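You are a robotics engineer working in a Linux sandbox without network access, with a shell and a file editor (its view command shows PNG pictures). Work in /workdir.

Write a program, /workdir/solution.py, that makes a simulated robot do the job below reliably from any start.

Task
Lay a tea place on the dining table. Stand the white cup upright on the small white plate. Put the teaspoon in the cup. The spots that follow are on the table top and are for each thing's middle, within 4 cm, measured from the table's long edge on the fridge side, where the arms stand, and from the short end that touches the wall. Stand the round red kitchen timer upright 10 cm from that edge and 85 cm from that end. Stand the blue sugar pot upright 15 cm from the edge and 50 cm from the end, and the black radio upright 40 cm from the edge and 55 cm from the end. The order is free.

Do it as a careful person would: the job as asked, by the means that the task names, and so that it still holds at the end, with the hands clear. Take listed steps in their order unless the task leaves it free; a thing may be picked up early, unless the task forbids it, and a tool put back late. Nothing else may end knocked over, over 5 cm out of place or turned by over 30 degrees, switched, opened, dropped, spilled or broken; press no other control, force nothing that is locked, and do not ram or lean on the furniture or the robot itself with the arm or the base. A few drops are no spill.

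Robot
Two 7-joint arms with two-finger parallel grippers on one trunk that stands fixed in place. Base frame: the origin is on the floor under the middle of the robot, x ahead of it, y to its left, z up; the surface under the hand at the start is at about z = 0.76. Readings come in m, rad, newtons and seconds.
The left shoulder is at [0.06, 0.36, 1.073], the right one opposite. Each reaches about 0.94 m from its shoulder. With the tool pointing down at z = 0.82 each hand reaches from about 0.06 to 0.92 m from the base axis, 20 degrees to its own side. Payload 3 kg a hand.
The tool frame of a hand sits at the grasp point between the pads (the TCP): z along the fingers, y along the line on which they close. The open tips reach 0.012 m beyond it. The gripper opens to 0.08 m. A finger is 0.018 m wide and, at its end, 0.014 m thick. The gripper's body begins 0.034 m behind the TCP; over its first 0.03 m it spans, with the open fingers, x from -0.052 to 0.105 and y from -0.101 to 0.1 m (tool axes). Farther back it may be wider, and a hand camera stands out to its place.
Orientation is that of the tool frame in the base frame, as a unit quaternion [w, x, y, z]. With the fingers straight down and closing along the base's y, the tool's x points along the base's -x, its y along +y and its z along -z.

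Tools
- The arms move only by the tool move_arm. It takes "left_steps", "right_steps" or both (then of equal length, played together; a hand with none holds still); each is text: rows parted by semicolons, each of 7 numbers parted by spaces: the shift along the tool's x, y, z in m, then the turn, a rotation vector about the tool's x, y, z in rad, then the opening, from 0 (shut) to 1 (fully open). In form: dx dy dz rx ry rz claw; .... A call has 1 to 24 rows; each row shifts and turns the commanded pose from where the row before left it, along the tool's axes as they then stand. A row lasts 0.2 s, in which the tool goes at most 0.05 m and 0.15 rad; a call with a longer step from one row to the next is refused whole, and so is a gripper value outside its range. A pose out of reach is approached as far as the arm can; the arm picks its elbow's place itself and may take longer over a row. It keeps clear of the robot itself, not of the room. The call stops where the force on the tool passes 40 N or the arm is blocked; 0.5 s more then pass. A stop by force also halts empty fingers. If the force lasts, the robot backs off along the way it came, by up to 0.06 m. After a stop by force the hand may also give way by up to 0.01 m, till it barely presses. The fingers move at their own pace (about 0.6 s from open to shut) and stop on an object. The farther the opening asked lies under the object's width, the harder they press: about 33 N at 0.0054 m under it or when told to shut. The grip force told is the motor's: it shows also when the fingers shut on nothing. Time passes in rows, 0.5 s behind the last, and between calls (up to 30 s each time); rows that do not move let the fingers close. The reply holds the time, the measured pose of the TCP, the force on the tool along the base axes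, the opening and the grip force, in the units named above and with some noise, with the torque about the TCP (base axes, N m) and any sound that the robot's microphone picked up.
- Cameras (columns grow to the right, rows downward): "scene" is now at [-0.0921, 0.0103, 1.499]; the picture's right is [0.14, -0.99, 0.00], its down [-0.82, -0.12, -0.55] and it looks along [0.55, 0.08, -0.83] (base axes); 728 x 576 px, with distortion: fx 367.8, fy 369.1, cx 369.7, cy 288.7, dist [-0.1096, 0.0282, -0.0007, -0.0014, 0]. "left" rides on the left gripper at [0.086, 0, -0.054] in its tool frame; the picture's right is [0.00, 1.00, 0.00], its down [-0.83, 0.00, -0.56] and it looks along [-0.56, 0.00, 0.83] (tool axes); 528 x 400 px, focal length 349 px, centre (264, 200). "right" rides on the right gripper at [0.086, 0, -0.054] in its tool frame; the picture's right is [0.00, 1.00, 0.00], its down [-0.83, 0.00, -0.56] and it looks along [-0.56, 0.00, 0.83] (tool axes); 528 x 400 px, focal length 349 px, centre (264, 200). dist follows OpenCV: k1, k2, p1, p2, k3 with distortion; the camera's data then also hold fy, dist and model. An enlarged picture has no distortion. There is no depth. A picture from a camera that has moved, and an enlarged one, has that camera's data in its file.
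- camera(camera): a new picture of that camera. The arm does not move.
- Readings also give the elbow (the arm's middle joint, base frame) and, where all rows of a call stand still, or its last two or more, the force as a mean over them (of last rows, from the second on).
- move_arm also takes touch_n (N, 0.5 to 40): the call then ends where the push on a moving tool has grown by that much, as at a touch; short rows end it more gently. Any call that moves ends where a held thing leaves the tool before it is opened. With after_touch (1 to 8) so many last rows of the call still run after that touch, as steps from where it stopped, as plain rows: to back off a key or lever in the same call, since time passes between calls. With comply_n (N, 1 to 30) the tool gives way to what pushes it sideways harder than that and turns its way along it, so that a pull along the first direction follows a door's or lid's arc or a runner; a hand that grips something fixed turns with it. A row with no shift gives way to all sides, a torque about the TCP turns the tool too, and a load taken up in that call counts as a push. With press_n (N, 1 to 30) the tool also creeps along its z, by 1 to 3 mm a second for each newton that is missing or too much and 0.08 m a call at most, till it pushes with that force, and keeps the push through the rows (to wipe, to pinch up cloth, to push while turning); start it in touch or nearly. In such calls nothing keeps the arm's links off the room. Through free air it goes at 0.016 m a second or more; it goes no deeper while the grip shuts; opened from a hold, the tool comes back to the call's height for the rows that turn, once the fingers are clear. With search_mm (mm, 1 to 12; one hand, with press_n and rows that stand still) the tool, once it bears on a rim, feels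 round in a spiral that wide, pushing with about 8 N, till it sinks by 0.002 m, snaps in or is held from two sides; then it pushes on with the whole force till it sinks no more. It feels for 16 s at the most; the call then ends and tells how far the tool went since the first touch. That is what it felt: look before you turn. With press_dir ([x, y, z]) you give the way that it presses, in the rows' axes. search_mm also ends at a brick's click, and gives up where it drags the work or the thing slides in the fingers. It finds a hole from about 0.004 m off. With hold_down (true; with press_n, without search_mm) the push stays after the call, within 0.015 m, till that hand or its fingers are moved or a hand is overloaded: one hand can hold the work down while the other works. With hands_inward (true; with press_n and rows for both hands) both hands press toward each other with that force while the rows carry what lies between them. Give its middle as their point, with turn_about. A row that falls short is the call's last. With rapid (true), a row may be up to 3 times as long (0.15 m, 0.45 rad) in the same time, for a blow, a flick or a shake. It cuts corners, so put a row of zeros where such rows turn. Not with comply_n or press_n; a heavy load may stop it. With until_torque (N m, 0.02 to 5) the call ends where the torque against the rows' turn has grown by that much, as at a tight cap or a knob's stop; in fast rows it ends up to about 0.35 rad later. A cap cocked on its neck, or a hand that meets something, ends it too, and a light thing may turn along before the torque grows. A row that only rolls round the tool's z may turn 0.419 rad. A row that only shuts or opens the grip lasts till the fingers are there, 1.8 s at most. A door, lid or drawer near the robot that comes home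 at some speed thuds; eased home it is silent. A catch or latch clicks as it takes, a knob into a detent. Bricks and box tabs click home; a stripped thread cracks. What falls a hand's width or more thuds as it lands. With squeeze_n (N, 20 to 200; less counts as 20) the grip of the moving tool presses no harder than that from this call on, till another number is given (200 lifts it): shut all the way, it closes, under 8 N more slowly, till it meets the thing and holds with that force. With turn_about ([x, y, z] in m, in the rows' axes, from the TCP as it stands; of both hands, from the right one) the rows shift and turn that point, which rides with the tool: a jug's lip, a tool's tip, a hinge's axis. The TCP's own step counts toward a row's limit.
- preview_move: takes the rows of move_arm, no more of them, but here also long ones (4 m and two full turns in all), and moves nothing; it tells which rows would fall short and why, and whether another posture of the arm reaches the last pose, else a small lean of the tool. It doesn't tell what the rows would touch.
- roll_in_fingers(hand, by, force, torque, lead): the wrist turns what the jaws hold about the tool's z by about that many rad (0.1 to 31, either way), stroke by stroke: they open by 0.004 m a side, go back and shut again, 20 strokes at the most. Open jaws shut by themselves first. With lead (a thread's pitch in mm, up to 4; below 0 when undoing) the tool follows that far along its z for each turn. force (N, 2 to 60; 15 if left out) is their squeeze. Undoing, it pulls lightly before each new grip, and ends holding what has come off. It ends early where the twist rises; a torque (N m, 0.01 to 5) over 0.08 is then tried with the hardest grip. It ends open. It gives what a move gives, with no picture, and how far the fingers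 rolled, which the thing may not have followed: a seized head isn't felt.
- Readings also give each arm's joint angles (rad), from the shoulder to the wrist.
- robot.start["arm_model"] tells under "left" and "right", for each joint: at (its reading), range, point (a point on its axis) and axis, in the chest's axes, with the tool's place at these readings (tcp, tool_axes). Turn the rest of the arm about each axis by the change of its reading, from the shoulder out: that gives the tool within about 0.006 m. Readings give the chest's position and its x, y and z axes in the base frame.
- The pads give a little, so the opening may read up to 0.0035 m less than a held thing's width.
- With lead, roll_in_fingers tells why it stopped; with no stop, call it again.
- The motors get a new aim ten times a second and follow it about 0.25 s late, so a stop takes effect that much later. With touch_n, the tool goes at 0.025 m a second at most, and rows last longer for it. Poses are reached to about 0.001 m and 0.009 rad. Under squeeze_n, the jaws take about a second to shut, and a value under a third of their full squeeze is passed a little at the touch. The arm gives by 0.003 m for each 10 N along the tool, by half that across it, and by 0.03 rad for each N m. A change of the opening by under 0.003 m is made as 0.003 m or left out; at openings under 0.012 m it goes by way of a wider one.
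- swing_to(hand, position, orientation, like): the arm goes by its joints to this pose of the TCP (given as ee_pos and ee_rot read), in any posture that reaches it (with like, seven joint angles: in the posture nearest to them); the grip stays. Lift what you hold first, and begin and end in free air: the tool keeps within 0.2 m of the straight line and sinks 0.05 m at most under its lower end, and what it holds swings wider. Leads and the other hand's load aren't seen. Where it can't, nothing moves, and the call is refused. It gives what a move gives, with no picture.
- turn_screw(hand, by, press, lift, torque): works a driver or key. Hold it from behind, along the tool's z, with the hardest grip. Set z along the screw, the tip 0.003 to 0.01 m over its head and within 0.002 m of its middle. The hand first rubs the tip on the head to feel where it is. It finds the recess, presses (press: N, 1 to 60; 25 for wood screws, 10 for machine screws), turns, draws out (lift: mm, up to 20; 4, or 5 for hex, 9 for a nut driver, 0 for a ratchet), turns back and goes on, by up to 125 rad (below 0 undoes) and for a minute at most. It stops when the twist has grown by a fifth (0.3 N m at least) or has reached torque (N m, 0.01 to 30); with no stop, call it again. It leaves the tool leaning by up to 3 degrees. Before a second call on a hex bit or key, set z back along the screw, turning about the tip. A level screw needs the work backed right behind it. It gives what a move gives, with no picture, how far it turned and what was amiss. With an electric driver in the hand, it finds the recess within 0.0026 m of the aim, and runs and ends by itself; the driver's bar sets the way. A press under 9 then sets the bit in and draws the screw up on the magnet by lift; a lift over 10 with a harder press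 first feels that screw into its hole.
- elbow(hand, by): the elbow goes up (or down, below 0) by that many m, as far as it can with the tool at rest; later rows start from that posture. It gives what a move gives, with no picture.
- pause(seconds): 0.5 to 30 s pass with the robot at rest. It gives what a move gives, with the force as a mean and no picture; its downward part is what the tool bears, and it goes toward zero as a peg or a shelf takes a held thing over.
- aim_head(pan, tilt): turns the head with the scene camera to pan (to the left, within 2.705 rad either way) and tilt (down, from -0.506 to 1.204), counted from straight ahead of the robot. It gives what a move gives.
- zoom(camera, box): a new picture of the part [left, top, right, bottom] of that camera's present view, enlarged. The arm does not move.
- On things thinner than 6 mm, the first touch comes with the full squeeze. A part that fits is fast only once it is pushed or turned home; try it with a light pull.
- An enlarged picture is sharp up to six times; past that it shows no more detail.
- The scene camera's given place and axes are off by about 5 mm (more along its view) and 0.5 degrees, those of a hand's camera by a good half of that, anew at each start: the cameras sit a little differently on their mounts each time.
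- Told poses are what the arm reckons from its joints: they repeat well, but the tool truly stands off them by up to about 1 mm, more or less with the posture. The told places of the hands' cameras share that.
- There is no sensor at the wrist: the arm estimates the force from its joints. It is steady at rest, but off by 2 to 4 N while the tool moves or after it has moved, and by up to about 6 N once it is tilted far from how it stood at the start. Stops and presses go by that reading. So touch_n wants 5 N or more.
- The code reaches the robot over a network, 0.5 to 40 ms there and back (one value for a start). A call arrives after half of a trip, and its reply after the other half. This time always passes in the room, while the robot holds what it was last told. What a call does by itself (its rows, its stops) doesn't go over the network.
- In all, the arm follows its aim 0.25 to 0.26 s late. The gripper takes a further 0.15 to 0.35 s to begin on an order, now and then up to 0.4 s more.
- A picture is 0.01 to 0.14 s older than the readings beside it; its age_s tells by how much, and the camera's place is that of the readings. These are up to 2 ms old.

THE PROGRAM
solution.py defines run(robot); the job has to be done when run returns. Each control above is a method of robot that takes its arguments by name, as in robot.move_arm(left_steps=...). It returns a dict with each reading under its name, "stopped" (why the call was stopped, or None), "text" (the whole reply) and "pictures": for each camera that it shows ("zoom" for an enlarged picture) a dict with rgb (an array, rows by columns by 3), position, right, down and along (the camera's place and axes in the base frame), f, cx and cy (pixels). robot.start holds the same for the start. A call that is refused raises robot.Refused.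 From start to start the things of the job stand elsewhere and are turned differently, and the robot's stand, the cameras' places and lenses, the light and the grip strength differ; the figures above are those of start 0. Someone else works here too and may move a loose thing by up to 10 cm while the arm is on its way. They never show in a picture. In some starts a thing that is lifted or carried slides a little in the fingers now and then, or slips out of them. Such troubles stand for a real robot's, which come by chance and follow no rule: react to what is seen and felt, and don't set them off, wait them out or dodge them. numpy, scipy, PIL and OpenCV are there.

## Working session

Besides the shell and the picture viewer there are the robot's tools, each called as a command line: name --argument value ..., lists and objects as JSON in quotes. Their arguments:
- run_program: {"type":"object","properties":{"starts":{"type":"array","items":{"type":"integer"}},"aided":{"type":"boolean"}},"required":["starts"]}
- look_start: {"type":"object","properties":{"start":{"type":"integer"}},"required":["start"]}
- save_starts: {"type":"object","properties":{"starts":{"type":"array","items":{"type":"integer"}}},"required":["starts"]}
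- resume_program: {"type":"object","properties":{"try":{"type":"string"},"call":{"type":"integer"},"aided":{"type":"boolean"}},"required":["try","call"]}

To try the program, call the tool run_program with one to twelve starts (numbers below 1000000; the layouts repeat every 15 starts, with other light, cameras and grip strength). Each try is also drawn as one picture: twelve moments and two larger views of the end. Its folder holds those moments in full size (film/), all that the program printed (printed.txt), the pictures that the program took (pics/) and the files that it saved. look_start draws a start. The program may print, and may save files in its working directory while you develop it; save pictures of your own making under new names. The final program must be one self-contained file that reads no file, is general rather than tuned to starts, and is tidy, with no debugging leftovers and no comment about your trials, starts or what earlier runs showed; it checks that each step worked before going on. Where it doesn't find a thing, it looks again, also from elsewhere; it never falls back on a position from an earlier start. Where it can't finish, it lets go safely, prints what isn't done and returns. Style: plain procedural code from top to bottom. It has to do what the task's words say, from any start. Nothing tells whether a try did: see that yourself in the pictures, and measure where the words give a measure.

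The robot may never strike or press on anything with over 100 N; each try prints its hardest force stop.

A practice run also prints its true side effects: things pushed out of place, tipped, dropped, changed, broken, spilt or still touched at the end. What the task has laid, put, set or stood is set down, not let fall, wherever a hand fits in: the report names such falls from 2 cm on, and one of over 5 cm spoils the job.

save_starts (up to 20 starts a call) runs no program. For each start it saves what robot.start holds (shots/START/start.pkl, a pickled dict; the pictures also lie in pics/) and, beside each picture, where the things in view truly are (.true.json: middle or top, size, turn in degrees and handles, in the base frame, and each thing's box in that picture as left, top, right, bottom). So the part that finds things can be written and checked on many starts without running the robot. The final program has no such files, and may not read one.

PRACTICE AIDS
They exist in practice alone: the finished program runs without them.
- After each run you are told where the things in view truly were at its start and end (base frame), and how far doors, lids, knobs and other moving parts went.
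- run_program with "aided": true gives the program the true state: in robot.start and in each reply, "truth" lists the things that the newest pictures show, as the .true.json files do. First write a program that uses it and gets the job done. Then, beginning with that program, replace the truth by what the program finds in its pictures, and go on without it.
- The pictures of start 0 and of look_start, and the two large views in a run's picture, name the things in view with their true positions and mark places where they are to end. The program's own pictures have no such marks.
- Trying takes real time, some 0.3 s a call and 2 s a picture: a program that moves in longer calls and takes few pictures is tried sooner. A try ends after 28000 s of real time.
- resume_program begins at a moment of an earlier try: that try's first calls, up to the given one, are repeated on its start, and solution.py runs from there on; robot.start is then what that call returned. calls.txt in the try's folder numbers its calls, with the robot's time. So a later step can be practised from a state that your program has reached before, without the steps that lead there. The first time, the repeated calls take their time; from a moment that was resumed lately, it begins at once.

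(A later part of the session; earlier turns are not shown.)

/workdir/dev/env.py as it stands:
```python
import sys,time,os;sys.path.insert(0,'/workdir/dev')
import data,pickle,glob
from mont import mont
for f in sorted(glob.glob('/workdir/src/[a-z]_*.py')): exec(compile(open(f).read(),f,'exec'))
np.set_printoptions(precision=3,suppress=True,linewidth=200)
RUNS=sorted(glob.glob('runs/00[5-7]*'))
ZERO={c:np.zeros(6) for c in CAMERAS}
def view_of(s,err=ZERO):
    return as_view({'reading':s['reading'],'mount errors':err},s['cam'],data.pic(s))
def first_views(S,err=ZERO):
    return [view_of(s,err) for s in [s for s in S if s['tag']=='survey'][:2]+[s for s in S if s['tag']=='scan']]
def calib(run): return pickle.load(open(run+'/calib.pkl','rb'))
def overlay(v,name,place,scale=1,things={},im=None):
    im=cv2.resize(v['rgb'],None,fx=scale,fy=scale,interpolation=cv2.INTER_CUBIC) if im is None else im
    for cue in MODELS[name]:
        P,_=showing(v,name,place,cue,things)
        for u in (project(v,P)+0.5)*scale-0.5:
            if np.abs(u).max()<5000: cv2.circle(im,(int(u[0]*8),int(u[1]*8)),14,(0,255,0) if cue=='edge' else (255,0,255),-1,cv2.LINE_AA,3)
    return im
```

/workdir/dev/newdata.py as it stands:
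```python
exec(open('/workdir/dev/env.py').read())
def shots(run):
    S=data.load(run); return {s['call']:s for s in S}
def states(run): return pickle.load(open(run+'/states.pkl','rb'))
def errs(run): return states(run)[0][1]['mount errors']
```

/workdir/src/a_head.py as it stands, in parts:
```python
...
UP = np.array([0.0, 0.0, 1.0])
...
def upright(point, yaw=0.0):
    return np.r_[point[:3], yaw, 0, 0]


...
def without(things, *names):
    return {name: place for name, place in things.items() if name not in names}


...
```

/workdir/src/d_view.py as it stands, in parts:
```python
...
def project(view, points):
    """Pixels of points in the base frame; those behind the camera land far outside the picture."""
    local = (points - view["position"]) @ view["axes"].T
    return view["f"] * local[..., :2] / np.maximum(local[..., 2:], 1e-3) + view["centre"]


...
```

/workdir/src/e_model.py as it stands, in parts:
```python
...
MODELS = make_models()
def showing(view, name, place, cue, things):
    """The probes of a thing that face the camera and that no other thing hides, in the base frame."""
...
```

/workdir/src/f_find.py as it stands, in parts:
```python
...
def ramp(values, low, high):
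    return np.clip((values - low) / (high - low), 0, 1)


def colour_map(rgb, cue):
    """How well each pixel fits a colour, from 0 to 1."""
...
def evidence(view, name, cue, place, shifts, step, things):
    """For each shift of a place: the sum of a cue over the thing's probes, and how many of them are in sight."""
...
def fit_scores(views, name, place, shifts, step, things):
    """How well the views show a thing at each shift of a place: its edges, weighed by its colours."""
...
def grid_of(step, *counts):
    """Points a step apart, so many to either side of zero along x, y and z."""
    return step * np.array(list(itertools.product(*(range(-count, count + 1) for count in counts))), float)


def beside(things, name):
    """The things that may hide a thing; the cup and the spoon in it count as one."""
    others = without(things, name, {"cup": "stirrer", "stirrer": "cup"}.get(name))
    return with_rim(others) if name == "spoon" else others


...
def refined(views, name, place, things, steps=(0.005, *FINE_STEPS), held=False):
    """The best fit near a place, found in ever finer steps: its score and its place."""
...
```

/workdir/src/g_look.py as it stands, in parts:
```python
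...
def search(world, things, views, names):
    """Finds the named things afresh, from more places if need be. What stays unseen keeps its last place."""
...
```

run_program --starts '[136,137,138,139,140,141,142,143,144,145,146,147]' --aided true

```text
start 136: the program ran to its end; ended at 452 s after 242 calls; force stops 0; side effects: none; picture: runs/029_start136/film.png
truly, at the start (base frame, m): tea cup middle [0.437, -0.385, 0.795], turned -113.0 degrees; dessert plate middle [0.426, -0.052, 0.772], turned -10.0 degrees; teaspoon middle [0.716, 0.316, 0.764], turned -15.0 degrees; kitchen timer middle [0.65, 0.23, 0.777], turned 90.0 degrees; sugar pot middle [0.453, 0.237, 0.803], turned -10.0 degrees; radio middle [0.733, -0.207, 0.856], turned -100.0 degrees; recipe file middle [0.5, 0.47, 0.915], turned 98.0 degrees; dial middle [0.65, 0.23, 0.808], turned to 0.0 degrees (shut 0.0, open 355.0); radio volume knob middle [0.673, -0.25, 0.816], turned to 0.0 degrees (shut 0.0, open 270.0); radio tuning knob middle [0.665, -0.296, 0.816], turned to 0.0 degrees (shut 0.0, open 270.0)
truly, at the end (base frame, m): tea cup middle [0.419, -0.072, 0.8], turned -108.0 degrees; dessert plate middle [0.426, -0.052, 0.772], turned -10.0 degrees; teaspoon middle [0.413, -0.04, 0.826], turned -41.0 degrees; kitchen timer middle [0.436, -0.191, 0.777], turned 149.0 degrees; dining table top [0.715, -0.255, 0.76], turned 90.0 degrees; sugar pot middle [0.486, 0.154, 0.803], turned -12.0 degrees; radio middle [0.739, 0.111, 0.856], turned -55.0 degrees; recipe file middle [0.5, 0.47, 0.915], turned 98.0 degrees
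truly, parts that move: dial turns from 0 (shut) to 355 (open) degrees: 0 at the start, 0 to 0.2 on the way, 0.2 at the end; radio volume knob turns from 0 (shut) to 270 (open) degrees: 0 at the start, 0 to 0 on the way, 0 at the end; radio tuning knob turns from 0 (shut) to 270 (open) degrees: 0 at the start, 0 to 0 on the way, 0 at the end
Things are not as planned at the timer; looking again.
Things are not as planned at the timer; looking again.
The cup has slipped out of the fingers.
Things are not as planned at the timer; looking again.
The tea place is laid.
moves 9 scans 3 moved 0 back 0 cpu 266

start 137: the program ran to its end; ended at 444 s after 241 calls; force stops 0; side effects: none; picture: runs/029_start137/film.png
truly, at the start (base frame, m): tea cup middle [0.426, -0.322, 0.795], turned -100.0 degrees; dessert plate middle [0.49, 0.02, 0.772], turned 90.0 degrees; teaspoon middle [0.559, 0.38, 0.764], turned 10.0 degrees; kitchen timer middle [0.822, 0.343, 0.777], turned -52.0 degrees; dining table top [0.665, -0.205, 0.76], turned 90.0 degrees; sugar pot middle [0.364, 0.299, 0.803], turned -110.0 degrees; radio middle [0.843, -0.087, 0.856], turned -8.0 degrees; recipe file middle [0.45, 0.52, 0.915], turned 98.0 degrees; dial middle [0.822, 0.343, 0.808], turned to 0.0 degrees (shut 0.0, open 355.0)
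truly, at the end (base frame, m): tea cup middle [0.485, 0.003, 0.799], turned -99.0 degrees; dessert plate middle [0.49, 0.02, 0.772], turned 90.0 degrees; teaspoon middle [0.473, 0.03, 0.825], turned -33.0 degrees; kitchen timer middle [0.383, -0.138, 0.777], turned -58.0 degrees; dining table top [0.665, -0.205, 0.76], turned 90.0 degrees; sugar pot middle [0.437, 0.216, 0.803], turned -119.0 degrees; radio middle [0.682, 0.174, 0.856], turned 6.0 degrees; recipe file middle [0.45, 0.52, 0.915], turned 98.0 degrees
truly, parts that move: dial turns from 0 (shut) to 355 (open) degrees: 0 at the start, 0 to 0.1 on the way, 0 at the end; radio volume knob turns from 0 (shut) to 270 (open) degrees: 0 at the start, 0 to 0 on the way, 0 at the end; radio tuning knob turns from 0 (shut) to 270 (open) degrees: 0 at the start, 0 to 0 on the way, 0 at the end
The radio has slipped out of the fingers.
The tea place is laid.
moves 7 scans 4 moved 0 back 0 cpu 362

start 138: the program ran to its end; ended at 399 s after 218 calls; force stops 0; side effects: none; picture: runs/029_start138/film.png
truly, at the start (base frame, m): tea cup middle [0.467, -0.288, 0.795], turned -48.0 degrees; dessert plate middle [0.374, -0.05, 0.772], turned 162.0 degrees; teaspoon middle [0.54, -0.009, 0.764], turned -65.0 degrees; kitchen timer middle [0.528, 0.283, 0.777], turned -179.0 degrees; dining table top [0.665, -0.255, 0.76], turned 90.0 degrees; sugar pot middle [0.374, 0.298, 0.803], turned 17.0 degrees; radio middle [0.865, -0.209, 0.856], turned 4.0 degrees; recipe file middle [0.45, 0.47, 0.915], turned 98.0 degrees; dial middle [0.528, 0.283, 0.808], turned to 0.0 degrees (shut 0.0, open 355.0)
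truly, at the end (base frame, m): tea cup middle [0.388, -0.064, 0.8], turned -48.0 degrees; dessert plate middle [0.375, -0.051, 0.772], turned 161.0 degrees; teaspoon middle [0.365, -0.036, 0.825], turned -53.0 degrees; kitchen timer middle [0.384, -0.192, 0.777], turned 121.0 degrees; dining table top [0.665, -0.255, 0.76], turned 90.0 degrees; sugar pot middle [0.433, 0.159, 0.803], turned 24.0 degrees; radio middle [0.679, 0.116, 0.856], turned 28.0 degrees; recipe file middle [0.45, 0.47, 0.915], turned 98.0 degrees
truly, parts that move: dial turns from 0 (shut) to 355 (open) degrees: 0 at the start, 0 to 0 on the way, 0 at the end; radio volume knob turns from 0 (shut) to 270 (open) degrees: 0 at the start, 0 to 0 on the way, 0 at the end; radio tuning knob turns from 0 (shut) to 270 (open) degrees: 0 at the start, 0 to 0 on the way, 0 at the end
The spoon has slipped out of the fingers.
The radio has slipped out of the fingers.
The tea place is laid.
moves 7 scans 3 moved 0 back 0 cpu 261

start 139: the program ran to its end; ended at 287 s after 161 calls; force stops 0; side effects: none; picture: runs/029_start139/film.png
truly, at the start (base frame, m): tea cup middle [0.461, -0.273, 0.795], turned -102.0 degrees; dessert plate middle [0.39, -0.047, 0.772], turned 177.0 degrees; teaspoon middle [0.57, 0.249, 0.764], turned 152.0 degrees; kitchen timer middle [0.439, 0.178, 0.777], turned 34.0 degrees; dining table top [0.665, -0.255, 0.76], turned 90.0 degrees; sugar pot middle [0.416, 0.333, 0.803], turned 177.0 degrees; radio middle [0.875, -0.099, 0.856], turned 48.0 degrees; dial middle [0.439, 0.178, 0.808], turned to 0.0 degrees (shut 0.0, open 355.0); recipe file middle [0.45, 0.47, 0.915], turned 98.0 degrees
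truly, at the end (base frame, m): tea cup middle [0.385, -0.066, 0.8], turned -102.0 degrees; dessert plate middle [0.39, -0.048, 0.772], turned 177.0 degrees; teaspoon middle [0.402, -0.059, 0.826], turned 140.0 degrees; kitchen timer middle [0.386, -0.187, 0.777], turned 34.0 degrees; dining table top [0.665, -0.255, 0.76], turned 90.0 degrees; sugar pot middle [0.436, 0.162, 0.803], turned -174.0 degrees; radio middle [0.68, 0.113, 0.856], turned 63.0 degrees; recipe file middle [0.45, 0.47, 0.915], turned 98.0 degrees
truly, parts that move: dial turns from 0 (shut) to 355 (open) degrees: 0 at the start, 0 to 0.1 on the way, 0.1 at the end
The tea place is laid.
moves 5 scans 2 moved 0 back 0 cpu 198

start 140: the program ran to its end; ended at 284 s after 160 calls; force stops 0; side effects: none; picture: runs/029_start140/film.png
truly, at the start (base frame, m): tea cup middle [0.655, -0.281, 0.795], turned -12.0 degrees; dessert plate middle [0.419, 0.018, 0.772], turned -82.0 degrees; teaspoon middle [0.493, 0.206, 0.764], turned 162.0 degrees; kitchen timer middle [0.65, 0.353, 0.777], turned -138.0 degrees; dining table top [0.715, -0.205, 0.76], turned 90.0 degrees; sugar pot middle [0.437, 0.329, 0.803], turned -83.0 degrees; radio middle [0.815, -0.329, 0.856], turned -105.0 degrees; radio volume knob middle [0.751, -0.366, 0.816], turned to 0.0 degrees (shut 0.0, open 270.0); recipe file middle [0.5, 0.52, 0.915], turned 98.0 degrees; radio tuning knob middle [0.739, -0.411, 0.816], turned to 0.0 degrees (shut 0.0, open 270.0); dial middle [0.65, 0.353, 0.808], turned to 0.0 degrees (shut 0.0, open 355.0)
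truly, at the end (base frame, m): tea cup middle [0.439, 0.014, 0.8], turned -12.0 degrees; dessert plate middle [0.419, 0.018, 0.772], turned -82.0 degrees; teaspoon middle [0.432, 0.005, 0.826], turned 133.0 degrees; kitchen timer middle [0.435, -0.141, 0.777], turned -138.0 degrees; dining table top [0.715, -0.205, 0.76], turned 90.0 degrees; sugar pot middle [0.485, 0.209, 0.803], turned -78.0 degrees; radio middle [0.737, 0.163, 0.856], turned -75.0 degrees; recipe file middle [0.5, 0.52, 0.915], turned 98.0 degrees
truly, parts that move: radio volume knob turns from 0 (shut) to 270 (open) degrees: 0 at the start, 0 to 0 on the way, 0 at the end; radio tuning knob turns from 0 (shut) to 270 (open) degrees: 0 at the start, 0 to 0 on the way, 0 at the end; dial turns from 0 (shut) to 355 (open) degrees: 0 at the start, 0 to 0 on the way, 0 at the end
The tea place is laid.
moves 5 scans 2 moved 0 back 0 cpu 190

start 141: the program ran to its end; ended at 463 s after 226 calls; force stops 0; side effects: none; picture: runs/029_start141/film.png
truly, at the start (base frame, m): tea cup middle [0.59, -0.349, 0.795], turned 135.0 degrees; dessert plate middle [0.489, 0.003, 0.772], turned -91.0 degrees; teaspoon middle [0.641, 0.382, 0.764], turned -118.0 degrees; kitchen timer middle [0.731, 0.401, 0.777], turned 0.0 degrees; dining table top [0.715, -0.205, 0.76], turned 90.0 degrees; sugar pot middle [0.432, 0.22, 0.803], turned -4.0 degrees; radio middle [0.774, -0.136, 0.856], turned 111.0 degrees; recipe file middle [0.5, 0.52, 0.915], turned 98.0 degrees; dial middle [0.731, 0.401, 0.808], turned to 0.0 degrees (shut 0.0, open 355.0); radio tuning knob middle [0.786, -0.026, 0.816], turned to 0.0 degrees (shut 0.0, open 270.0)
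truly, at the end (base frame, m): tea cup middle [0.477, 0.016, 0.799], turned 135.0 degrees; dessert plate middle [0.489, 0.003, 0.772], turned -91.0 degrees; teaspoon middle [0.477, 0.014, 0.825], turned -42.0 degrees; kitchen timer middle [0.436, -0.142, 0.777], turned 2.0 degrees; dining table top [0.715, -0.205, 0.76], turned 90.0 degrees; sugar pot middle [0.485, 0.21, 0.803], turned 6.0 degrees; radio middle [0.732, 0.156, 0.856], turned 126.0 degrees; recipe file middle [0.5, 0.52, 0.915], turned 98.0 degrees
truly, parts that move: dial turns from 0 (shut) to 355 (open) degrees: 0 at the start, 0 to 0 on the way, 0 at the end; radio tuning knob turns from 0 (shut) to 270 (open) degrees: 0 at the start, 0 to 0 on the way, 0 at the end
The timer has slipped out of the fingers.
Things are not as planned at the timer; looking again.
The tea place is laid.
moves 7 scans 4 moved 0 back 0 cpu 337

start 142: the program ran to its end; ended at 646 s after 296 calls; force stops 0; side effects: none; picture: runs/029_start142/film.png
truly, at the start (base frame, m): tea cup middle [0.462, -0.327, 0.795], turned 118.0 degrees; dessert plate middle [0.556, 0.016, 0.772], turned 91.0 degrees; teaspoon middle [0.625, 0.314, 0.764], turned 40.0 degrees; kitchen timer middle [0.771, 0.426, 0.777], turned 65.0 degrees; dining table top [0.715, -0.205, 0.76], turned 90.0 degrees; sugar pot middle [0.434, 0.266, 0.803], turned -152.0 degrees; radio middle [0.803, -0.089, 0.856], turned 108.0 degrees; recipe file middle [0.5, 0.52, 0.915], turned 98.0 degrees; radio tuning knob middle [0.821, 0.021, 0.816], turned to 0.0 degrees (shut 0.0, open 270.0)
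truly, at the end (base frame, m): tea cup middle [0.544, 0.029, 0.799], turned 133.0 degrees; dessert plate middle [0.556, 0.016, 0.772], turned 91.0 degrees; teaspoon middle [0.543, 0.005, 0.825], turned 40.0 degrees; kitchen timer middle [0.741, 0.5, 0.777], turned 66.0 degrees; dining table top [0.715, -0.205, 0.76], turned 90.0 degrees; sugar pot middle [0.485, 0.208, 0.803], turned -156.0 degrees; radio middle [0.733, 0.156, 0.856], turned 124.0 degrees; recipe file middle [0.5, 0.52, 0.915], turned 98.0 degrees
truly, parts that move: radio tuning knob turns from 0 (shut) to 270 (open) degrees: 0 at the start, 0 to 0 on the way, 0 at the end; dial turns from 0 (shut) to 355 (open) degrees: 0 at the start, 0 to 0 on the way, 0 at the end; radio volume knob turns from 0 (shut) to 270 (open) degrees: 0 at the start, 0 to 0 on the way, 0 at the end
Things are not as planned at the timer; looking again.
Things are not as planned at the timer; looking again.
Things are not as planned at the timer; looking again.
Things are not as planned at the timer; looking again.
The radio has slipped out of the fingers.
The radio has slipped out of the fingers.
Not done: timer
moves 10 scans 7 moved 0 back 0 cpu 434

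start 143: the program ran to its end; ended at 467 s after 228 calls; force stops 0; side effects: none; picture: runs/029_start143/film.png
truly, at the start (base frame, m): tea cup middle [0.483, -0.339, 0.795], turned -127.0 degrees; dessert plate middle [0.637, -0.016, 0.772], turned -93.0 degrees; teaspoon middle [0.61, 0.239, 0.764], turned 90.0 degrees; kitchen timer middle [0.71, 0.365, 0.777], turned -135.0 degrees; dining table top [0.765, -0.155, 0.76], turned 90.0 degrees; sugar pot middle [0.488, 0.279, 0.803], turned 50.0 degrees; radio middle [0.768, -0.229, 0.856], turned -170.0 degrees; dial middle [0.71, 0.365, 0.808], turned to 0.0 degrees (shut 0.0, open 355.0); recipe file middle [0.55, 0.57, 0.915], turned 98.0 degrees; radio tuning knob middle [0.662, -0.196, 0.816], turned to 0.0 degrees (shut 0.0, open 270.0); radio volume knob middle [0.708, -0.187, 0.816], turned to 0.0 degrees (shut 0.0, open 270.0)
truly, at the end (base frame, m): tea cup middle [0.623, -0.027, 0.799], turned -142.0 degrees; dessert plate middle [0.637, -0.016, 0.772], turned -93.0 degrees; teaspoon middle [0.653, -0.024, 0.825], turned 153.0 degrees; kitchen timer middle [0.484, -0.091, 0.777], turned -134.0 degrees; dining table top [0.765, -0.155, 0.76], turned 90.0 degrees; sugar pot middle [0.53, 0.26, 0.803], turned 45.0 degrees; radio middle [0.79, 0.209, 0.856], turned -81.0 degrees; recipe file middle [0.55, 0.57, 0.915], turned 98.0 degrees
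truly, parts that move: dial turns from 0 (shut) to 355 (open) degrees: 0 at the start, 0 to 0.1 on the way, 0 at the end; radio tuning knob turns from 0 (shut) to 270 (open) degrees: 0 at the start, 0 to 0 on the way, 0 at the end; radio volume knob turns from 0 (shut) to 270 (open) degrees: 0 at the start, 0 to 0 on the way, 0 at the end
The tea place is laid.
moves 6 scans 5 moved 0 back 0 cpu 324

start 144: the program ran to its end; ended at 352 s after 199 calls; force stops 0; side effects: none; picture: runs/029_start144/film.png
truly, at the start (base frame, m): tea cup middle [0.512, -0.144, 0.795], turned -8.0 degrees; dessert plate middle [0.797, -0.049, 0.772], turned 174.0 degrees; teaspoon middle [0.557, 0.212, 0.764], turned 165.0 degrees; kitchen timer middle [0.69, 0.362, 0.777], turned 57.0 degrees; dining table top [0.765, -0.155, 0.76], turned 90.0 degrees; sugar pot middle [0.51, 0.41, 0.803], turned 80.0 degrees; radio middle [0.759, -0.293, 0.856], turned -164.0 degrees; recipe file middle [0.55, 0.57, 0.915], turned 98.0 degrees; radio tuning knob middle [0.65, -0.271, 0.816], turned to 0.0 degrees (shut 0.0, open 270.0); dial middle [0.69, 0.362, 0.808], turned to 0.0 degrees (shut 0.0, open 355.0); radio volume knob middle [0.695, -0.258, 0.816], turned to 0.0 degrees (shut 0.0, open 270.0)
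truly, at the end (base frame, m): tea cup middle [0.816, -0.047, 0.8], turned 7.0 degrees; dessert plate middle [0.798, -0.048, 0.772], turned 173.0 degrees; teaspoon middle [0.812, -0.059, 0.826], turned 147.0 degrees; kitchen timer middle [0.485, -0.092, 0.777], turned 57.0 degrees; dining table top [0.765, -0.155, 0.76], turned 90.0 degrees; sugar pot middle [0.537, 0.257, 0.803], turned 83.0 degrees; radio middle [0.789, 0.205, 0.856], turned -164.0 degrees; recipe file middle [0.55, 0.57, 0.915], turned 98.0 degrees
truly, parts that move: radio tuning knob turns from 0 (shut) to 270 (open) degrees: 0 at the start, 0 to 0 on the way, 0 at the end; dial turns from 0 (shut) to 355 (open) degrees: 0 at the start, 0 to 0 on the way, 0 at the end; radio volume knob turns from 0 (shut) to 270 (open) degrees: 0 at the start, 0 to 0 on the way, 0 at the end
The tea place is laid.
moves 6 scans 3 moved 0 back 0 cpu 225

start 145: the program ran to its end; ended at 362 s after 191 calls; force stops 0; side effects: none; picture: runs/029_start145/film.png
truly, at the start (base frame, m): tea cup middle [0.46, -0.176, 0.795], turned -39.0 degrees; dessert plate middle [0.457, 0.0, 0.772], turned -79.0 degrees; teaspoon middle [0.644, 0.374, 0.764], turned -153.0 degrees; kitchen timer middle [0.488, 0.154, 0.777], turned -164.0 degrees; sugar pot middle [0.439, 0.331, 0.803], turned 94.0 degrees; radio middle [0.681, -0.285, 0.856], turned -81.0 degrees; recipe file middle [0.5, 0.52, 0.915], turned 98.0 degrees; radio volume knob middle [0.639, -0.345, 0.816], turned to 0.0 degrees (shut 0.0, open 270.0); dial middle [0.488, 0.154, 0.808], turned to 0.0 degrees (shut 0.0, open 355.0); radio tuning knob middle [0.646, -0.391, 0.816], turned to 0.0 degrees (shut 0.0,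 open 270.0)
truly, at the end (base frame, m): tea cup middle [0.473, -0.011, 0.799], turned -39.0 degrees; dessert plate middle [0.457, 0.0, 0.772], turned -79.0 degrees; teaspoon middle [0.447, 0.013, 0.825], turned -46.0 degrees; kitchen timer middle [0.437, -0.14, 0.777], turned -104.0 degrees; dining table top [0.715, -0.205, 0.76], turned 90.0 degrees; sugar pot middle [0.486, 0.21, 0.803], turned 94.0 degrees; radio middle [0.74, 0.165, 0.856], turned -50.0 degrees; recipe file middle [0.5, 0.52, 0.915], turned 98.0 degrees
truly, parts that move: radio volume knob turns from 0 (shut) to 270 (open) degrees: 0 at the start, 0 to 0 on the way, 0 at the end; dial turns from 0 (shut) to 355 (open) degrees: 0 at the start, 0 to 0.1 on the way, 0.1 at the end; radio tuning knob turns from 0 (shut) to 270 (open) degrees: 0 at the start, 0 to 0 on the way, 0 at the end
Things are not as planned at the spoon; looking again.
The tea place is laid.
moves 6 scans 3 moved 0 back 0 cpu 227

start 146: the program ran to its end; ended at 377 s after 202 calls; force stops 0; side effects: none; picture: runs/029_start146/film.png
truly, at the start (base frame, m): tea cup middle [0.506, -0.279, 0.795], turned 151.0 degrees; dessert plate middle [0.544, -0.04, 0.772], turned -101.0 degrees; teaspoon middle [0.398, 0.085, 0.764], turned -101.0 degrees; kitchen timer middle [0.58, 0.359, 0.777], turned 65.0 degrees; dining table top [0.715, -0.255, 0.76], turned 90.0 degrees; sugar pot middle [0.431, 0.28, 0.803], turned 110.0 degrees; radio middle [0.892, -0.248, 0.856], turned 178.0 degrees; dial middle [0.58, 0.359, 0.808], turned to 0.0 degrees (shut 0.0, open 355.0); recipe file middle [0.5, 0.47, 0.915], turned 98.0 degrees; radio tuning knob middle [0.795, -0.193, 0.816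], turned to 0.0 degrees (shut 0.0, open 270.0); radio volume knob middle [0.841, -0.195, 0.816], turned to 0.0 degrees (shut 0.0, open 270.0)
truly, at the end (base frame, m): tea cup middle [0.528, -0.031, 0.8], turned 151.0 degrees; dessert plate middle [0.544, -0.04, 0.772], turned -101.0 degrees; teaspoon middle [0.528, -0.045, 0.826], turned 19.0 degrees; kitchen timer middle [0.435, -0.173, 0.777], turned -70.0 degrees; dining table top [0.715, -0.255, 0.76], turned 90.0 degrees; sugar pot middle [0.482, 0.176, 0.803], turned 101.0 degrees; radio middle [0.735, 0.128, 0.856], turned -144.0 degrees; recipe file middle [0.5, 0.47, 0.915], turned 98.0 degrees
truly, parts that move: dial turns from 0 (shut) to 355 (open) degrees: 0 at the start, 0 to 0.1 on the way, 0.1 at the end; radio tuning knob turns from 0 (shut) to 270 (open) degrees: 0 at the start, 0 to 0 on the way, 0 at the end; radio volume knob turns from 0 (shut) to 270 (open) degrees: 0 at the start, 0 to 0 on the way, 0 at the end
The radio has slipped out of the fingers.
The tea place is laid.
moves 6 scans 3 moved 0 back 0 cpu 252

start 147: the program ran to its end; ended at 330 s after 188 calls; force stops 0; side effects: none; picture: runs/029_start147/film.png
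truly, at the start (base frame, m): tea cup middle [0.339, -0.247, 0.795], turned -121.0 degrees; dessert plate middle [0.408, 0.013, 0.772], turned 99.0 degrees; teaspoon middle [0.51, 0.189, 0.764], turned 90.0 degrees; kitchen timer middle [0.559, 0.342, 0.777], turned -97.0 degrees; dining table top [0.665, -0.205, 0.76], turned 90.0 degrees; sugar pot middle [0.377, 0.234, 0.803], turned -114.0 degrees; radio middle [0.787, -0.169, 0.856], turned 96.0 degrees; dial middle [0.559, 0.342, 0.808], turned to 0.0 degrees (shut 0.0, open 355.0); radio tuning knob middle [0.828, -0.066, 0.816], turned to 0.0 degrees (shut 0.0, open 270.0); recipe file middle [0.45, 0.52, 0.915], turned 98.0 degrees
truly, at the end (base frame, m): tea cup middle [0.399, -0.001, 0.799], turned -121.0 degrees; dessert plate middle [0.408, 0.013, 0.772], turned 99.0 degrees; teaspoon middle [0.396, 0.003, 0.825], turned 46.0 degrees; kitchen timer middle [0.386, -0.14, 0.777], turned -97.0 degrees; dining table top [0.665, -0.205, 0.76], turned 90.0 degrees; sugar pot middle [0.437, 0.209, 0.803], turned -105.0 degrees; radio middle [0.684, 0.155, 0.856], turned 126.0 degrees; recipe file middle [0.45, 0.52, 0.915], turned 98.0 degrees
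truly, parts that move: dial turns from 0 (shut) to 355 (open) degrees: 0 at the start, 0 to 0 on the way, 0 at the end; radio tuning knob turns from 0 (shut) to 270 (open) degrees: 0 at the start, 0 to 0 on the way, 0 at the end
Things are not as planned at the pot; looking again.
The tea place is laid.
moves 6 scans 3 moved 0 back 0 cpu 200
```

```bash
cd /workdir; echo == 142; grep -E "PLAN|STOP|timer|FAILED|reach_for False| NO" runs/029_start142/out.txt | grep -v "force on the tool changed" | cut -c1-175 | head -48
```

```text
== 142
  36.0     fit_anywhere timer 0.35 [ 0.771  0.425  0.76  -0.     0.    -0.   ] err -0 -1 mm 
  36.0   search ['radio', 'plate', 'pot', 'cup', 'timer', 'spoon'] unseen [] (88s)
  36.0 choose PLAN timer left cost 1.22 pick [ 0.771  0.425  0.792 -0.785  0.    -0.   ] put [ 0.436 -0.143  0.792 -0.785  0.    -0.   ] rise 0.045 (13s)
  70.3   fit_nearby #28 timer 0.35 [ 0.771  0.425  0.76   0.     0.    -0.   ] d=1 err -0 -1 mm 
  72.6   score_in_place #30 timer 0.01 
  72.6 reach_for False [0.7712, 0.4246, 0.8403] F[0.5, 0.4, -1.4] gap 0.0799 grip 0.1 
  78.2     fit_nearby #35 timer 0.36 [ 0.741  0.499  0.76   0.     0.    -0.   ] d=80 err 0 -1 mm 
  78.2   confirm timer UNSURE 
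 110.1     fit_anywhere timer 0.28 [ 0.741  0.498  0.76  -0.     0.    -0.   ] err 0 -2 mm 
 110.1     fit_leaning timer 0.21 [0.559 0.009 0.765 0.    1.62  0.75 ] [0.741, 0.5, 0.777] (22s)
 163.2     fit_anywhere timer 0.31 [ 0.741  0.499  0.76  -0.     0.    -0.   ] err 0 -1 mm 
 163.2   search ['timer'] unseen [] (26s)
 163.2 survey open ('timer', 'pot', 'radio', 'cup', 'spoon') (29s)
 163.2 choose PLAN timer left cost 3.75 pick [ 0.741  0.499  0.806  1.571  0.    -0.5  ] put [ 0.436 -0.143  0.806 -0.785  0.    -0.5  ] rise 0.045 (16s)
 185.3   fit_nearby #73 timer 0.18 [ 0.741  0.498  0.76   0.     0.    -0.   ] d=1 err -0 -2 mm 
 185.3 reach_for False [0.7417, 0.4546, 0.8847] F[-1.0, -0.6, -2.8] gap 0.0799 grip 0.1 
 190.3     fit_nearby #77 timer 0.37 [ 0.741  0.499  0.76   0.     0.    -0.   ] d=0 err 0 -1 mm 
 190.3 survey open ('timer', 'pot', 'radio', 'cup', 'spoon') 
 190.3 choose PLAN timer left cost 3.77 pick [ 0.741  0.499  0.806  1.833  0.    -0.5  ] put [ 0.436 -0.143  0.806 -0.785  0.    -0.5  ] rise 0.045 (12s)
 209.2   fit_nearby #81 timer 0.16 [ 0.74   0.498  0.76   0.     0.    -0.   ] d=1 err -1 -2 mm 
 209.2 reach_for False [0.7513, 0.4589, 0.8838] F[-1.5, 1.5, -1.2] gap 0.0799 grip 0.1 
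 216.2     fit_nearby #85 timer 0.37 [ 0.741  0.499  0.76   0.     0.    -0.   ] d=0 err 0 -1 mm 
 216.2 survey open ('timer', 'pot', 'radio', 'cup', 'spoon') 
 216.2 choose PLAN timer left cost 4.53 pick [ 0.741  0.499  0.806  1.309  0.    -0.5  ] put [ 0.554  0.358  0.806 -3.142  0.    -0.5  ] rise 0.025 (45s)
 250.0   fit_nearby #89 timer 0.18 [ 0.74   0.497  0.76   0.     0.    -0.   ] d=2 err -1 -3 mm 
 250.0 reach_for False [0.7309, 0.4558, 0.8857] F[-0.8, 0.7, -1.2] gap 0.0799 grip 0.0 
 255.1     fit_nearby #93 timer 0.37 [ 0.741  0.499  0.76   0.     0.    -0.   ] d=0 err 0 -1 mm 
 255.1 survey open ('timer', 'pot', 'radio', 'cup', 'spoon') 
 255.1 choose PLAN cup right cost 0.55 pick [ 0.471 -0.342  0.808 -1.117  0.    -0.   ] put [ 0.557  0.016  0.813 -0.855  0.    -0.   ] rise 0.045 (4s)
 269.2     fit_nearby #103 timer 0.35 [ 0.741  0.499  0.76   0.     0.    -0.   ] d=0 err 0 -1 mm 
 269.2     score_in_place #103 timer 0.35 
 292.4     fit_nearby #118 timer 0.36 [ 0.741  0.499  0.76   0.     0.    -0.   ] d=0 err 0 -1 mm 
 292.4 survey open ('timer', 'pot', 'radio', 'spoon') 
 292.4 choose PLAN spoon left cost 2.23 pick [ 0.602  0.294  0.774 -2.448  0.     0.2  ] put [ 0.54   0.002  0.868 -2.448  0.    -0.97 ] rise 0.025 
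 306.2     fit_nearby #128 timer 0.12 [ 0.87   0.474  0.76   0.     0.    -0.   ] d=131 err 129 -26 mm 
 306.2     score_in_place #128 timer 0.08 
 331.1     fit_nearby #142 timer 0.35 [ 0.741  0.499  0.76   0.     0.    -0.   ] d=0 err 0 -1 mm 
 362.2 survey open ('timer', 'pot', 'radio') (26s)
 362.2 choose PLAN pot right cost 0.01 pick [ 0.378  0.297  0.824  1.047  0.    -0.   ] put [ 0.428  0.24   0.824  1.047  0.    -0.   ] rise 0.025 
 398.6     fit_nearby #169 timer 0.09 [ 0.741  0.499  0.76   0.     0.    -0.   ] d=1 err -0 -1 mm 
 398.6     score_in_place #169 timer 0.09 
 416.6     fit_nearby #183 timer 0.34 [ 0.741  0.499  0.76   0.     0.    -0.   ] d=1 err 0 -1 mm 
 416.6 survey open ('timer', 'radio') 
 416.6 choose PLAN radio right cost 1.08 pick [ 0.802 -0.089  0.948  1.885 -0.45  -0.   ] put [ 0.735  0.158  0.948  2.147 -0.45  -0.   ] rise 0.025 
 428.4     fit_nearby #193 timer 0.34 [ 0.741  0.499  0.76   0.     0.    -0.   ] d=1 err 0 -1 mm 
 428.4     score_in_place #193 timer 0.34 
 436.5   #196 STOP stopped in row 3 (right hand): the held thing left the tool; the commanded pose is now the measured one
 444.5     fit_nearby #203 timer 0.36 [ 0.741  0.499  0.76   0.     0.    -0.   ] d=1 err 0 -1 mm 
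```

```bash
cd /workdir; echo == 136; grep -B3 -E "reach_for False" runs/029_start136/out.txt | cut -c1-170; grep -E "PLAN timer" runs/029_start136/out.txt | cut -c1-150; echo; grep -h find_table runs/029*/out.txt runs/028*/out.txt | cut -c20-70
```

```text
== 136
  37.4 choose PLAN timer left cost 0.09 pick [ 0.649  0.228  0.792 -1.047  0.    -0.   ] put [ 0.434 -0.194  0.792 -1.047  0.    -0.   ] rise 0.025 (8s)
  70.4   fit_nearby #28 timer 0.25 [ 0.648  0.227  0.76   0.     0.    -0.   ] d=1 err -2 -3 mm 
  72.0   score_in_place #30 timer 0.05 
  72.0 reach_for False [0.6482, 0.2273, 0.8424] F[-1.8, -0.3, 2.4] gap 0.0799 grip 0.2 
--
 143.5     fit_nearby #57 timer 0.22 [ 0.603  0.297  0.76   0.     0.    -0.   ] d=7 err 2 2 mm 
 143.5     score_in_place #57 timer 0.23 
 146.2   score_in_place #61 timer 0.15 
 146.2 reach_for False [0.5985, 0.2916, 0.7919] F[-1.2, -0.6, 0.1] gap 0.0799 grip 0.0 
--
 245.4     fit_nearby #119 timer 0.30 [ 0.604  0.294  0.76   0.     0.    -0.   ] d=6 err 3 -1 mm 
 245.4     score_in_place #119 timer 0.15 
 248.0   score_in_place #123 timer 0.14 
 248.0 reach_for False [0.5974, 0.2923, 0.7917] F[-0.9, 0.2, 2.7] gap 0.0799 grip 0.0 
  37.4 choose PLAN timer left cost 0.09 pick [ 0.649  0.228  0.792 -1.047  0.    -0.   ] put [ 0.434 -0.194  0.792 -1.047  0.    -0.   ] rise 0.025 (8
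 109.7 choose PLAN timer left cost 0.65 pick [ 0.601  0.292  0.792 -2.094  0.    -0.   ] put [ 0.434 -0.194  0.792 -2.094  0.    -0.   ] rise 0.045 (8
 229.9 choose PLAN timer left cost 0.82 pick [ 0.599  0.292  0.792 -2.88   0.    -0.   ] put [ 0.434 -0.194  0.792 -2.094  0.    -0.   ] rise 0.025 (5
 255.9 choose PLAN timer left cost 0.92 pick [ 0.599  0.292  0.792 -3.142  0.    -0.   ] put [ 0.434 -0.194  0.792 -2.094  0.    -0.   ] rise 0.025 (3

 [0.334 0.656 0.76  0.    0.    0.   ] 
 [0.282 0.712 0.76  0.    0.    0.   ] 
 [0.283 0.659 0.76  0.001 0.    0.   ] 
 [0.282 0.662 0.76  0.004 0.    0.   ] 
 [0.334 0.709 0.76  0.001 0.    0.   ] 
 [0.333 0.708 0.76  0.002 0.    0.   ] 
 [0.333 0.707 0.76  0.003 0.    0.   ] 
 [ 0.387  0.759  0.76  -0.003  0.     0.   ] 
 [ 0.387  0.758  0.76  -0.002  0.     0.   ] 
 [0.334 0.71  0.76  0.003 0.    0.   ] 
 [0.332 0.675 0.76  0.004 0.    0.   ] 
 [0.286 0.709 0.76  0.    0.    0.   ] 
 [ 0.336  0.712  0.76  -0.001  0.     0.   ] 
 [0.334 0.71  0.76  0.    0.    0.   ] 
 [0.333 0.71  0.76  0.002 0.    0.   ] 
 [0.385 0.763 0.76  0.    0.    0.   ] 
```

```bash
cd /workdir; cat > dev/ttim.py <<'E'
exec(open('dev/newdata.py').read())
ims=[]
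for s,calls in(('142',(72,73,80,81)),('136',(55,57,59,121))):
    run='runs/029_start'+s;S=shots(run);E=errs(run);ST=states(run);print({k:v for k,v in E.items()})
    for c in calls:
        c=min(S,key=lambda k:abs(k-c));v=view_of(S[c],E);th=[x for x in ST if x[0]<=c][-1][2]
        sc,p=refined([v],'timer',th['timer'],beside(th,'timer'))
        print(s,c,S[c]['cam'],'%.2f'%sc,p[:2],{cue:evidence(v,'timer',cue,p,np.zeros((1,3)),0.0006,beside(th,'timer')).T.round(1) for cue in MODELS['timer']})
        im=overlay(v,'timer',p,1,beside(th,'timer'));u=project(v,p[:3]+0.03*UP)
        ims.append(cv2.resize(cv2.getRectSubPix(im,(280,280),tuple(np.clip(u,140,np.array(im.shape[1::-1])-140).tolist())),(300,300)))
cv2.imwrite('dev/sheet.png',np.vstack([np.hstack(ims[i:i+4]) for i in range(0,len(ims),4)])[...,::-1])
E
python dev/ttim.py
```

```text
{'scene': array([ 0.003, -0.002,  0.001, -0.006, -0.   , -0.   ]), 'left': array([ 0.   ,  0.003,  0.005, -0.004, -0.003,  0.004]), 'right': array([ 0.001,  0.001,  0.001, -0.008, -0.004,  0.002])}
142 72 left 0.18 [0.742 0.502] {'edge': array([[ 57.9, 120. ]], dtype=float32), 'red': array([[ 4.7, 20. ]], dtype=float32)}
142 73 scene 0.32 [0.74  0.497] {'edge': array([[ 69.8, 110.8]], dtype=float32), 'red': array([[ 7.1, 16. ]], dtype=float32)}
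142 80 left 0.20 [0.741 0.503] {'edge': array([[ 63.7, 118. ]], dtype=float32), 'red': array([[ 4.9, 20. ]], dtype=float32)}
142 81 scene 0.24 [0.74  0.497] {'edge': array([[ 70.9, 118. ]], dtype=float32), 'red': array([[ 5.4, 20. ]], dtype=float32)}
{'scene': array([ 0.003,  0.001,  0.007, -0.002, -0.002,  0.003]), 'left': array([ 0.005, -0.003,  0.004,  0.006, -0.003, -0.002]), 'right': array([ 0.002,  0.003, -0.   , -0.01 ,  0.003, -0.004])}
136 55 scene 0.50 [0.599 0.292] {'edge': array([[62.8, 97. ]], dtype=float32), 'red': array([[17., 20.]], dtype=float32)}
136 57 left 0.22 [0.603 0.297] {'edge': array([[ 36.3, 117. ]], dtype=float32), 'red': array([[13.9, 20. ]], dtype=float32)}
136 59 left 0.19 [0.603 0.298] {'edge': array([[15.7, 73. ]], dtype=float32), 'red': array([[0., 0.]], dtype=float32)}
136 121 left 0.20 [0.604 0.295] {'edge': array([[19.3, 72. ]], dtype=float32), 'red': array([[0., 0.]], dtype=float32)}
```

View /workdir/dev/sheet.png

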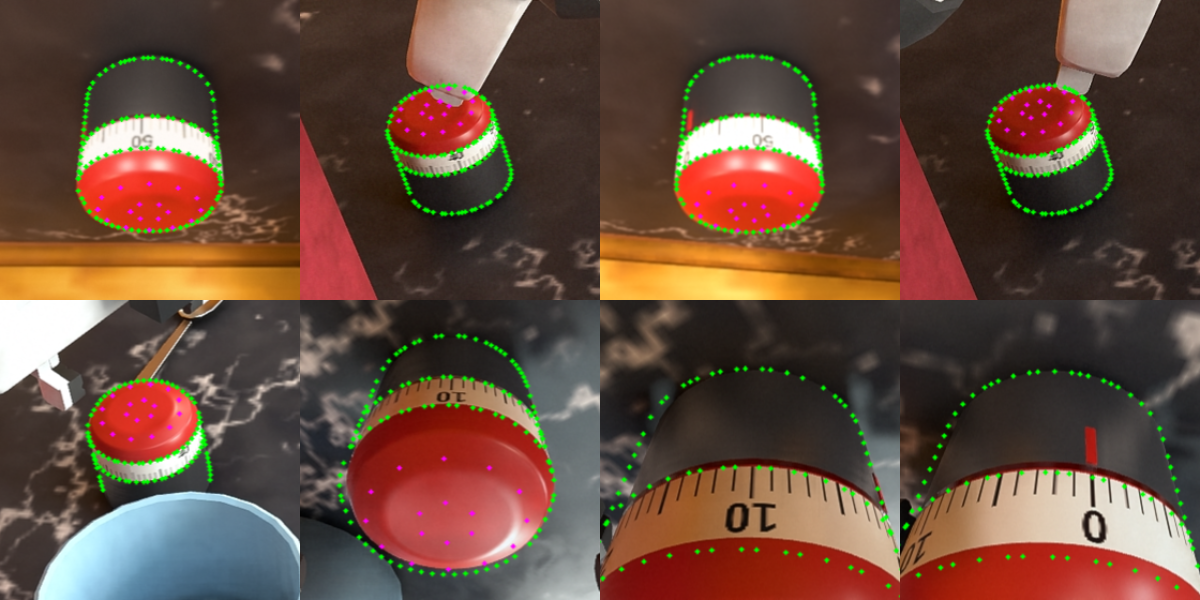

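```bash
cd /workdir; cat > dev/tred.py <<'E'
exec(open('dev/newdata.py').read())
import collections
D=collections.defaultdict(list)
for run in sorted(glob.glob('runs/019*')+glob.glob('runs/028*')+glob.glob('runs/029*')):
    S=shots(run);E=errs(run);ST=states(run)
    for c in list(S)[::3]:
        s=S[c];v=view_of(s,E);prev=[x for x in ST if x[0]<=c] or ST[:1];th=prev[-1][2]
        if 'timer' not in s['fresh'] and 'file' not in s['fresh']: continue
        rgb=cv2.blur(v['rgb'],(3,3)).astype(float)+8
        def take(key,P):
            u=project(v,P).round().astype(int);ok=(u>=0).all(1)&(u<rgb.shape[1::-1]).all(1)
            if ok.sum()>8: D[key].append(np.median(rgb[u[ok,1],u[ok,0]],0))
        if 'timer' in s['fresh'] and s['tag'].split('/')[0] in('survey','take_bearings') :
            take('timer',showing(v,'timer',upright(s['truth']['timer'][0]),'red',without(th,'timer'))[0])
        if s['tag'].split('/')[0] in('survey','take_bearings'):
            P=showing(v,'file',th['file'],'red',without(th,'file'))[0];take('file red',P);take('file orange',P+0.155*UP)
            take('rim',showing(v,'long edge',ST[0][1]['table'],'wood',th)[0])
def old(c): return colour_map(c-8,'red')
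for k,v in D.items():
    c=np.array(v);r,g,b=c.T;hue=(g-b)/np.maximum(r-b,1);sat=ramp(1-g/r,0.42,0.56)
    q=lambda x:np.percentile(x,[1,5,25,50,75,95,99]).round(2)
    print(k,len(c),'\n  hue',q(hue),'\n  old',q(old(c)),'\n  new',q(sat*ramp(hue,0.32,0.22)))
run='runs/029_start142';S=shots(run);E=errs(run)
for c in(72,73,80,81):
    v=view_of(S[c],E);u=project(v,np.array([0.741,0.5,0.822])).astype(int);r,g,b=v['rgb'][u[1],u[0]].astype(float)+8;print(r,g,b,(g-b)/(r-b))
E
python dev/tred.py
```

```text
Traceback (most recent call last):
  File "/workdir/dev/tred.py", line 14, in <module>
    take('timer',showing(v,'timer',upright(s['truth']['timer'][0]),'red',without(th,'timer'))[0])
                 ~~~~~~~^^^^^^^^^^^^^^^^^^^^^^^^^^^^^^^^^^^^^^^^^^^^^^^^^^^^^^^^^^^^^^^^^^^^^
  File "/workdir/src/e_model.py", line 125, in showing
    free = (distance_to(things, rays) > 0.005).all(-1)
            ~~~~~~~~~~~^^^^^^^^^^^^^^
  File "/workdir/src/a_head.py", line 186, in distance_to
    along, across, up = np.float32(axes_of(place).T) @ (flat - np.float32(place[:3, None]))
                                   ~~~~~~~^^^^^^^
  File "/workdir/src/a_head.py", line 126, in axes_of
    (cos_y, cos_r, cos_p), (sin_y, sin_r, sin_p) = np.cos(angles), np.sin(angles)
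    ^^^^^^^^^^^^^^^^^^^^^
ValueError: not enough values to unpack (expected 3, got 1)
```

```bash
cd /workdir; cat > dev/tthr.py <<'E'
import glob,re,collections
G=collections.defaultdict(list)
for f in sorted(glob.glob('runs/019*/out.txt')+glob.glob('runs/02[0-9]*/out.txt')):
    L=open(f).read().split('\n')
    for i,l in enumerate(L):
        m=re.match(r' *[\d.]+   score_in_place #\d+ (\w+) ([\d.]+)',l)
        if m:
            nxt=next((x for x in L[i:] if 'reach_for' in x),'')
            after=next((x for x in L[i:] if re.search(r'fit_nearby #\d+ '+m[1],x) and 'err' in x and L.index(x)>L.index(nxt)),'') if nxt else ''
            d=re.search(r'd=(\d+)',after);moved='False' in nxt and d and int(d[1])>25
            G[m[1],bool(moved) and L[i+1]==nxt].append(float(m[2]))
for k in sorted(G): v=sorted(G[k]);print(k,len(v),v[:8] if not k[1] else v)
E
python dev/tthr.py
cat > dev/tend.py <<'E'
exec(open('dev/newdata.py').read())
for run in ['runs/029_start146','runs/029_start136','runs/029_start145']:
    S=shots(run);E=errs(run);w,th=states(run)[0][1:3]
    V=[view_of(s,E) for s in S.values() if s['tag'].startswith('take_bearings') and (s['cam']!='scene' or 'zoom' in s['file'])][:8]
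    c=w['table'].copy();c[1]=S[max(S)]['truth']['file'][0][1]+0.19;sh=grid_of(0.003,0,8,0)
    print(run,w['table'][:2],c[:2])
    for step in(0.005,0.001): print(' ',step,fit_scores(V,'wall end',c,sh,step,{'file':th['file']}).round(2))
E
python dev/tend.py
```

```text
('cup', False) 68 [0.17, 0.21, 0.21, 0.26, 0.27, 0.27, 0.27, 0.27]
('pot', False) 58 [0.18, 0.21, 0.26, 0.28, 0.29, 0.3, 0.31, 0.32]
('pot', True) 1 [0.03]
('radio', False) 64 [0.23, 0.23, 0.23, 0.23, 0.23, 0.24, 0.24, 0.24]
('spoon', False) 64 [0.14, 0.15, 0.17, 0.18, 0.18, 0.18, 0.18, 0.18]
('spoon', True) 1 [0.08]
('timer', False) 58 [0.14, 0.15, 0.15, 0.15, 0.17, 0.17, 0.19, 0.23]
('timer', True) 7 [0.0, 0.01, 0.02, 0.04, 0.05, 0.08, 0.12]
runs/029_start146 [0.332 0.675] [0.332 0.66 ]
  0.005 [0.02 0.04 0.05 0.06 0.08 0.23 0.42 0.4  0.33 0.29 0.22 0.16 0.21 0.29 0.26 0.14 0.13]
  0.001 [0.02 0.04 0.05 0.05 0.05 0.13 0.32 0.43 0.25 0.18 0.22 0.14 0.17 0.29 0.23 0.07 0.07]
runs/029_start136 [0.334 0.656] [0.334 0.66 ]
  0.005 [0.01 0.02 0.03 0.04 0.08 0.18 0.33 0.34 0.25 0.23 0.13 0.08 0.07 0.15 0.15 0.1  0.09]
  0.001 [0.02 0.03 0.03 0.03 0.05 0.09 0.31 0.33 0.14 0.18 0.13 0.05 0.05 0.17 0.14 0.04 0.07]
runs/029_start145 [0.334 0.71 ] [0.334 0.71 ]
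  0.005 [0.   0.03 0.04 0.03 0.04 0.08 0.19 0.36 0.39 0.33 0.32 0.23 0.2  0.19 0.3  0.34 0.21]
  0.001 [0.   0.04 0.05 0.02 0.03 0.04 0.07 0.22 0.46 0.25 0.12 0.27 0.18 0.13 0.29 0.27 0.08]
```

```bash
cd /workdir; sed -i "s/th=prev\[-1\]\[2\]/th={k:np.r_[p,0,0][:6] for k,p in prev[-1][2].items()}/; s/ST\[0\]\[1\]\['table'\]/np.r_[ST[0][1]['table'],0,0][:6]/" dev/tred.py; python dev/tred.py
```

```text
timer 200 
  hue [-0.02  0.02  0.05  0.07  0.09  0.41  0.67] 
  old [0. 0. 1. 1. 1. 1. 1.] 
  new [0. 0. 1. 1. 1. 1. 1.]
file red 161 
  hue [-0.68 -0.12 -0.08 -0.05 -0.03  0.    0.05] 
  old [0.  0.9 1.  1.  1.  1.  1. ] 
  new [0.  0.9 1.  1.  1.  1.  1. ]
file orange 110 
  hue [0.32 0.33 0.35 0.36 0.38 0.44 0.48] 
  old [0.   0.   0.05 0.1  0.14 0.2  0.27] 
  new [0. 0. 0. 0. 0. 0. 0.]
rim 338 
  hue [0.39 0.4  0.43 0.45 0.47 0.5  0.66] 
  old [0. 0. 0. 0. 0. 0. 0.] 
  new [0. 0. 0. 0. 0. 0. 0.]
221.0 55.0 23.0 0.16161616161616163
183.0 45.0 20.0 0.15337423312883436
224.0 58.0 23.0 0.17412935323383086
142.0 35.0 14.0 0.1640625
```

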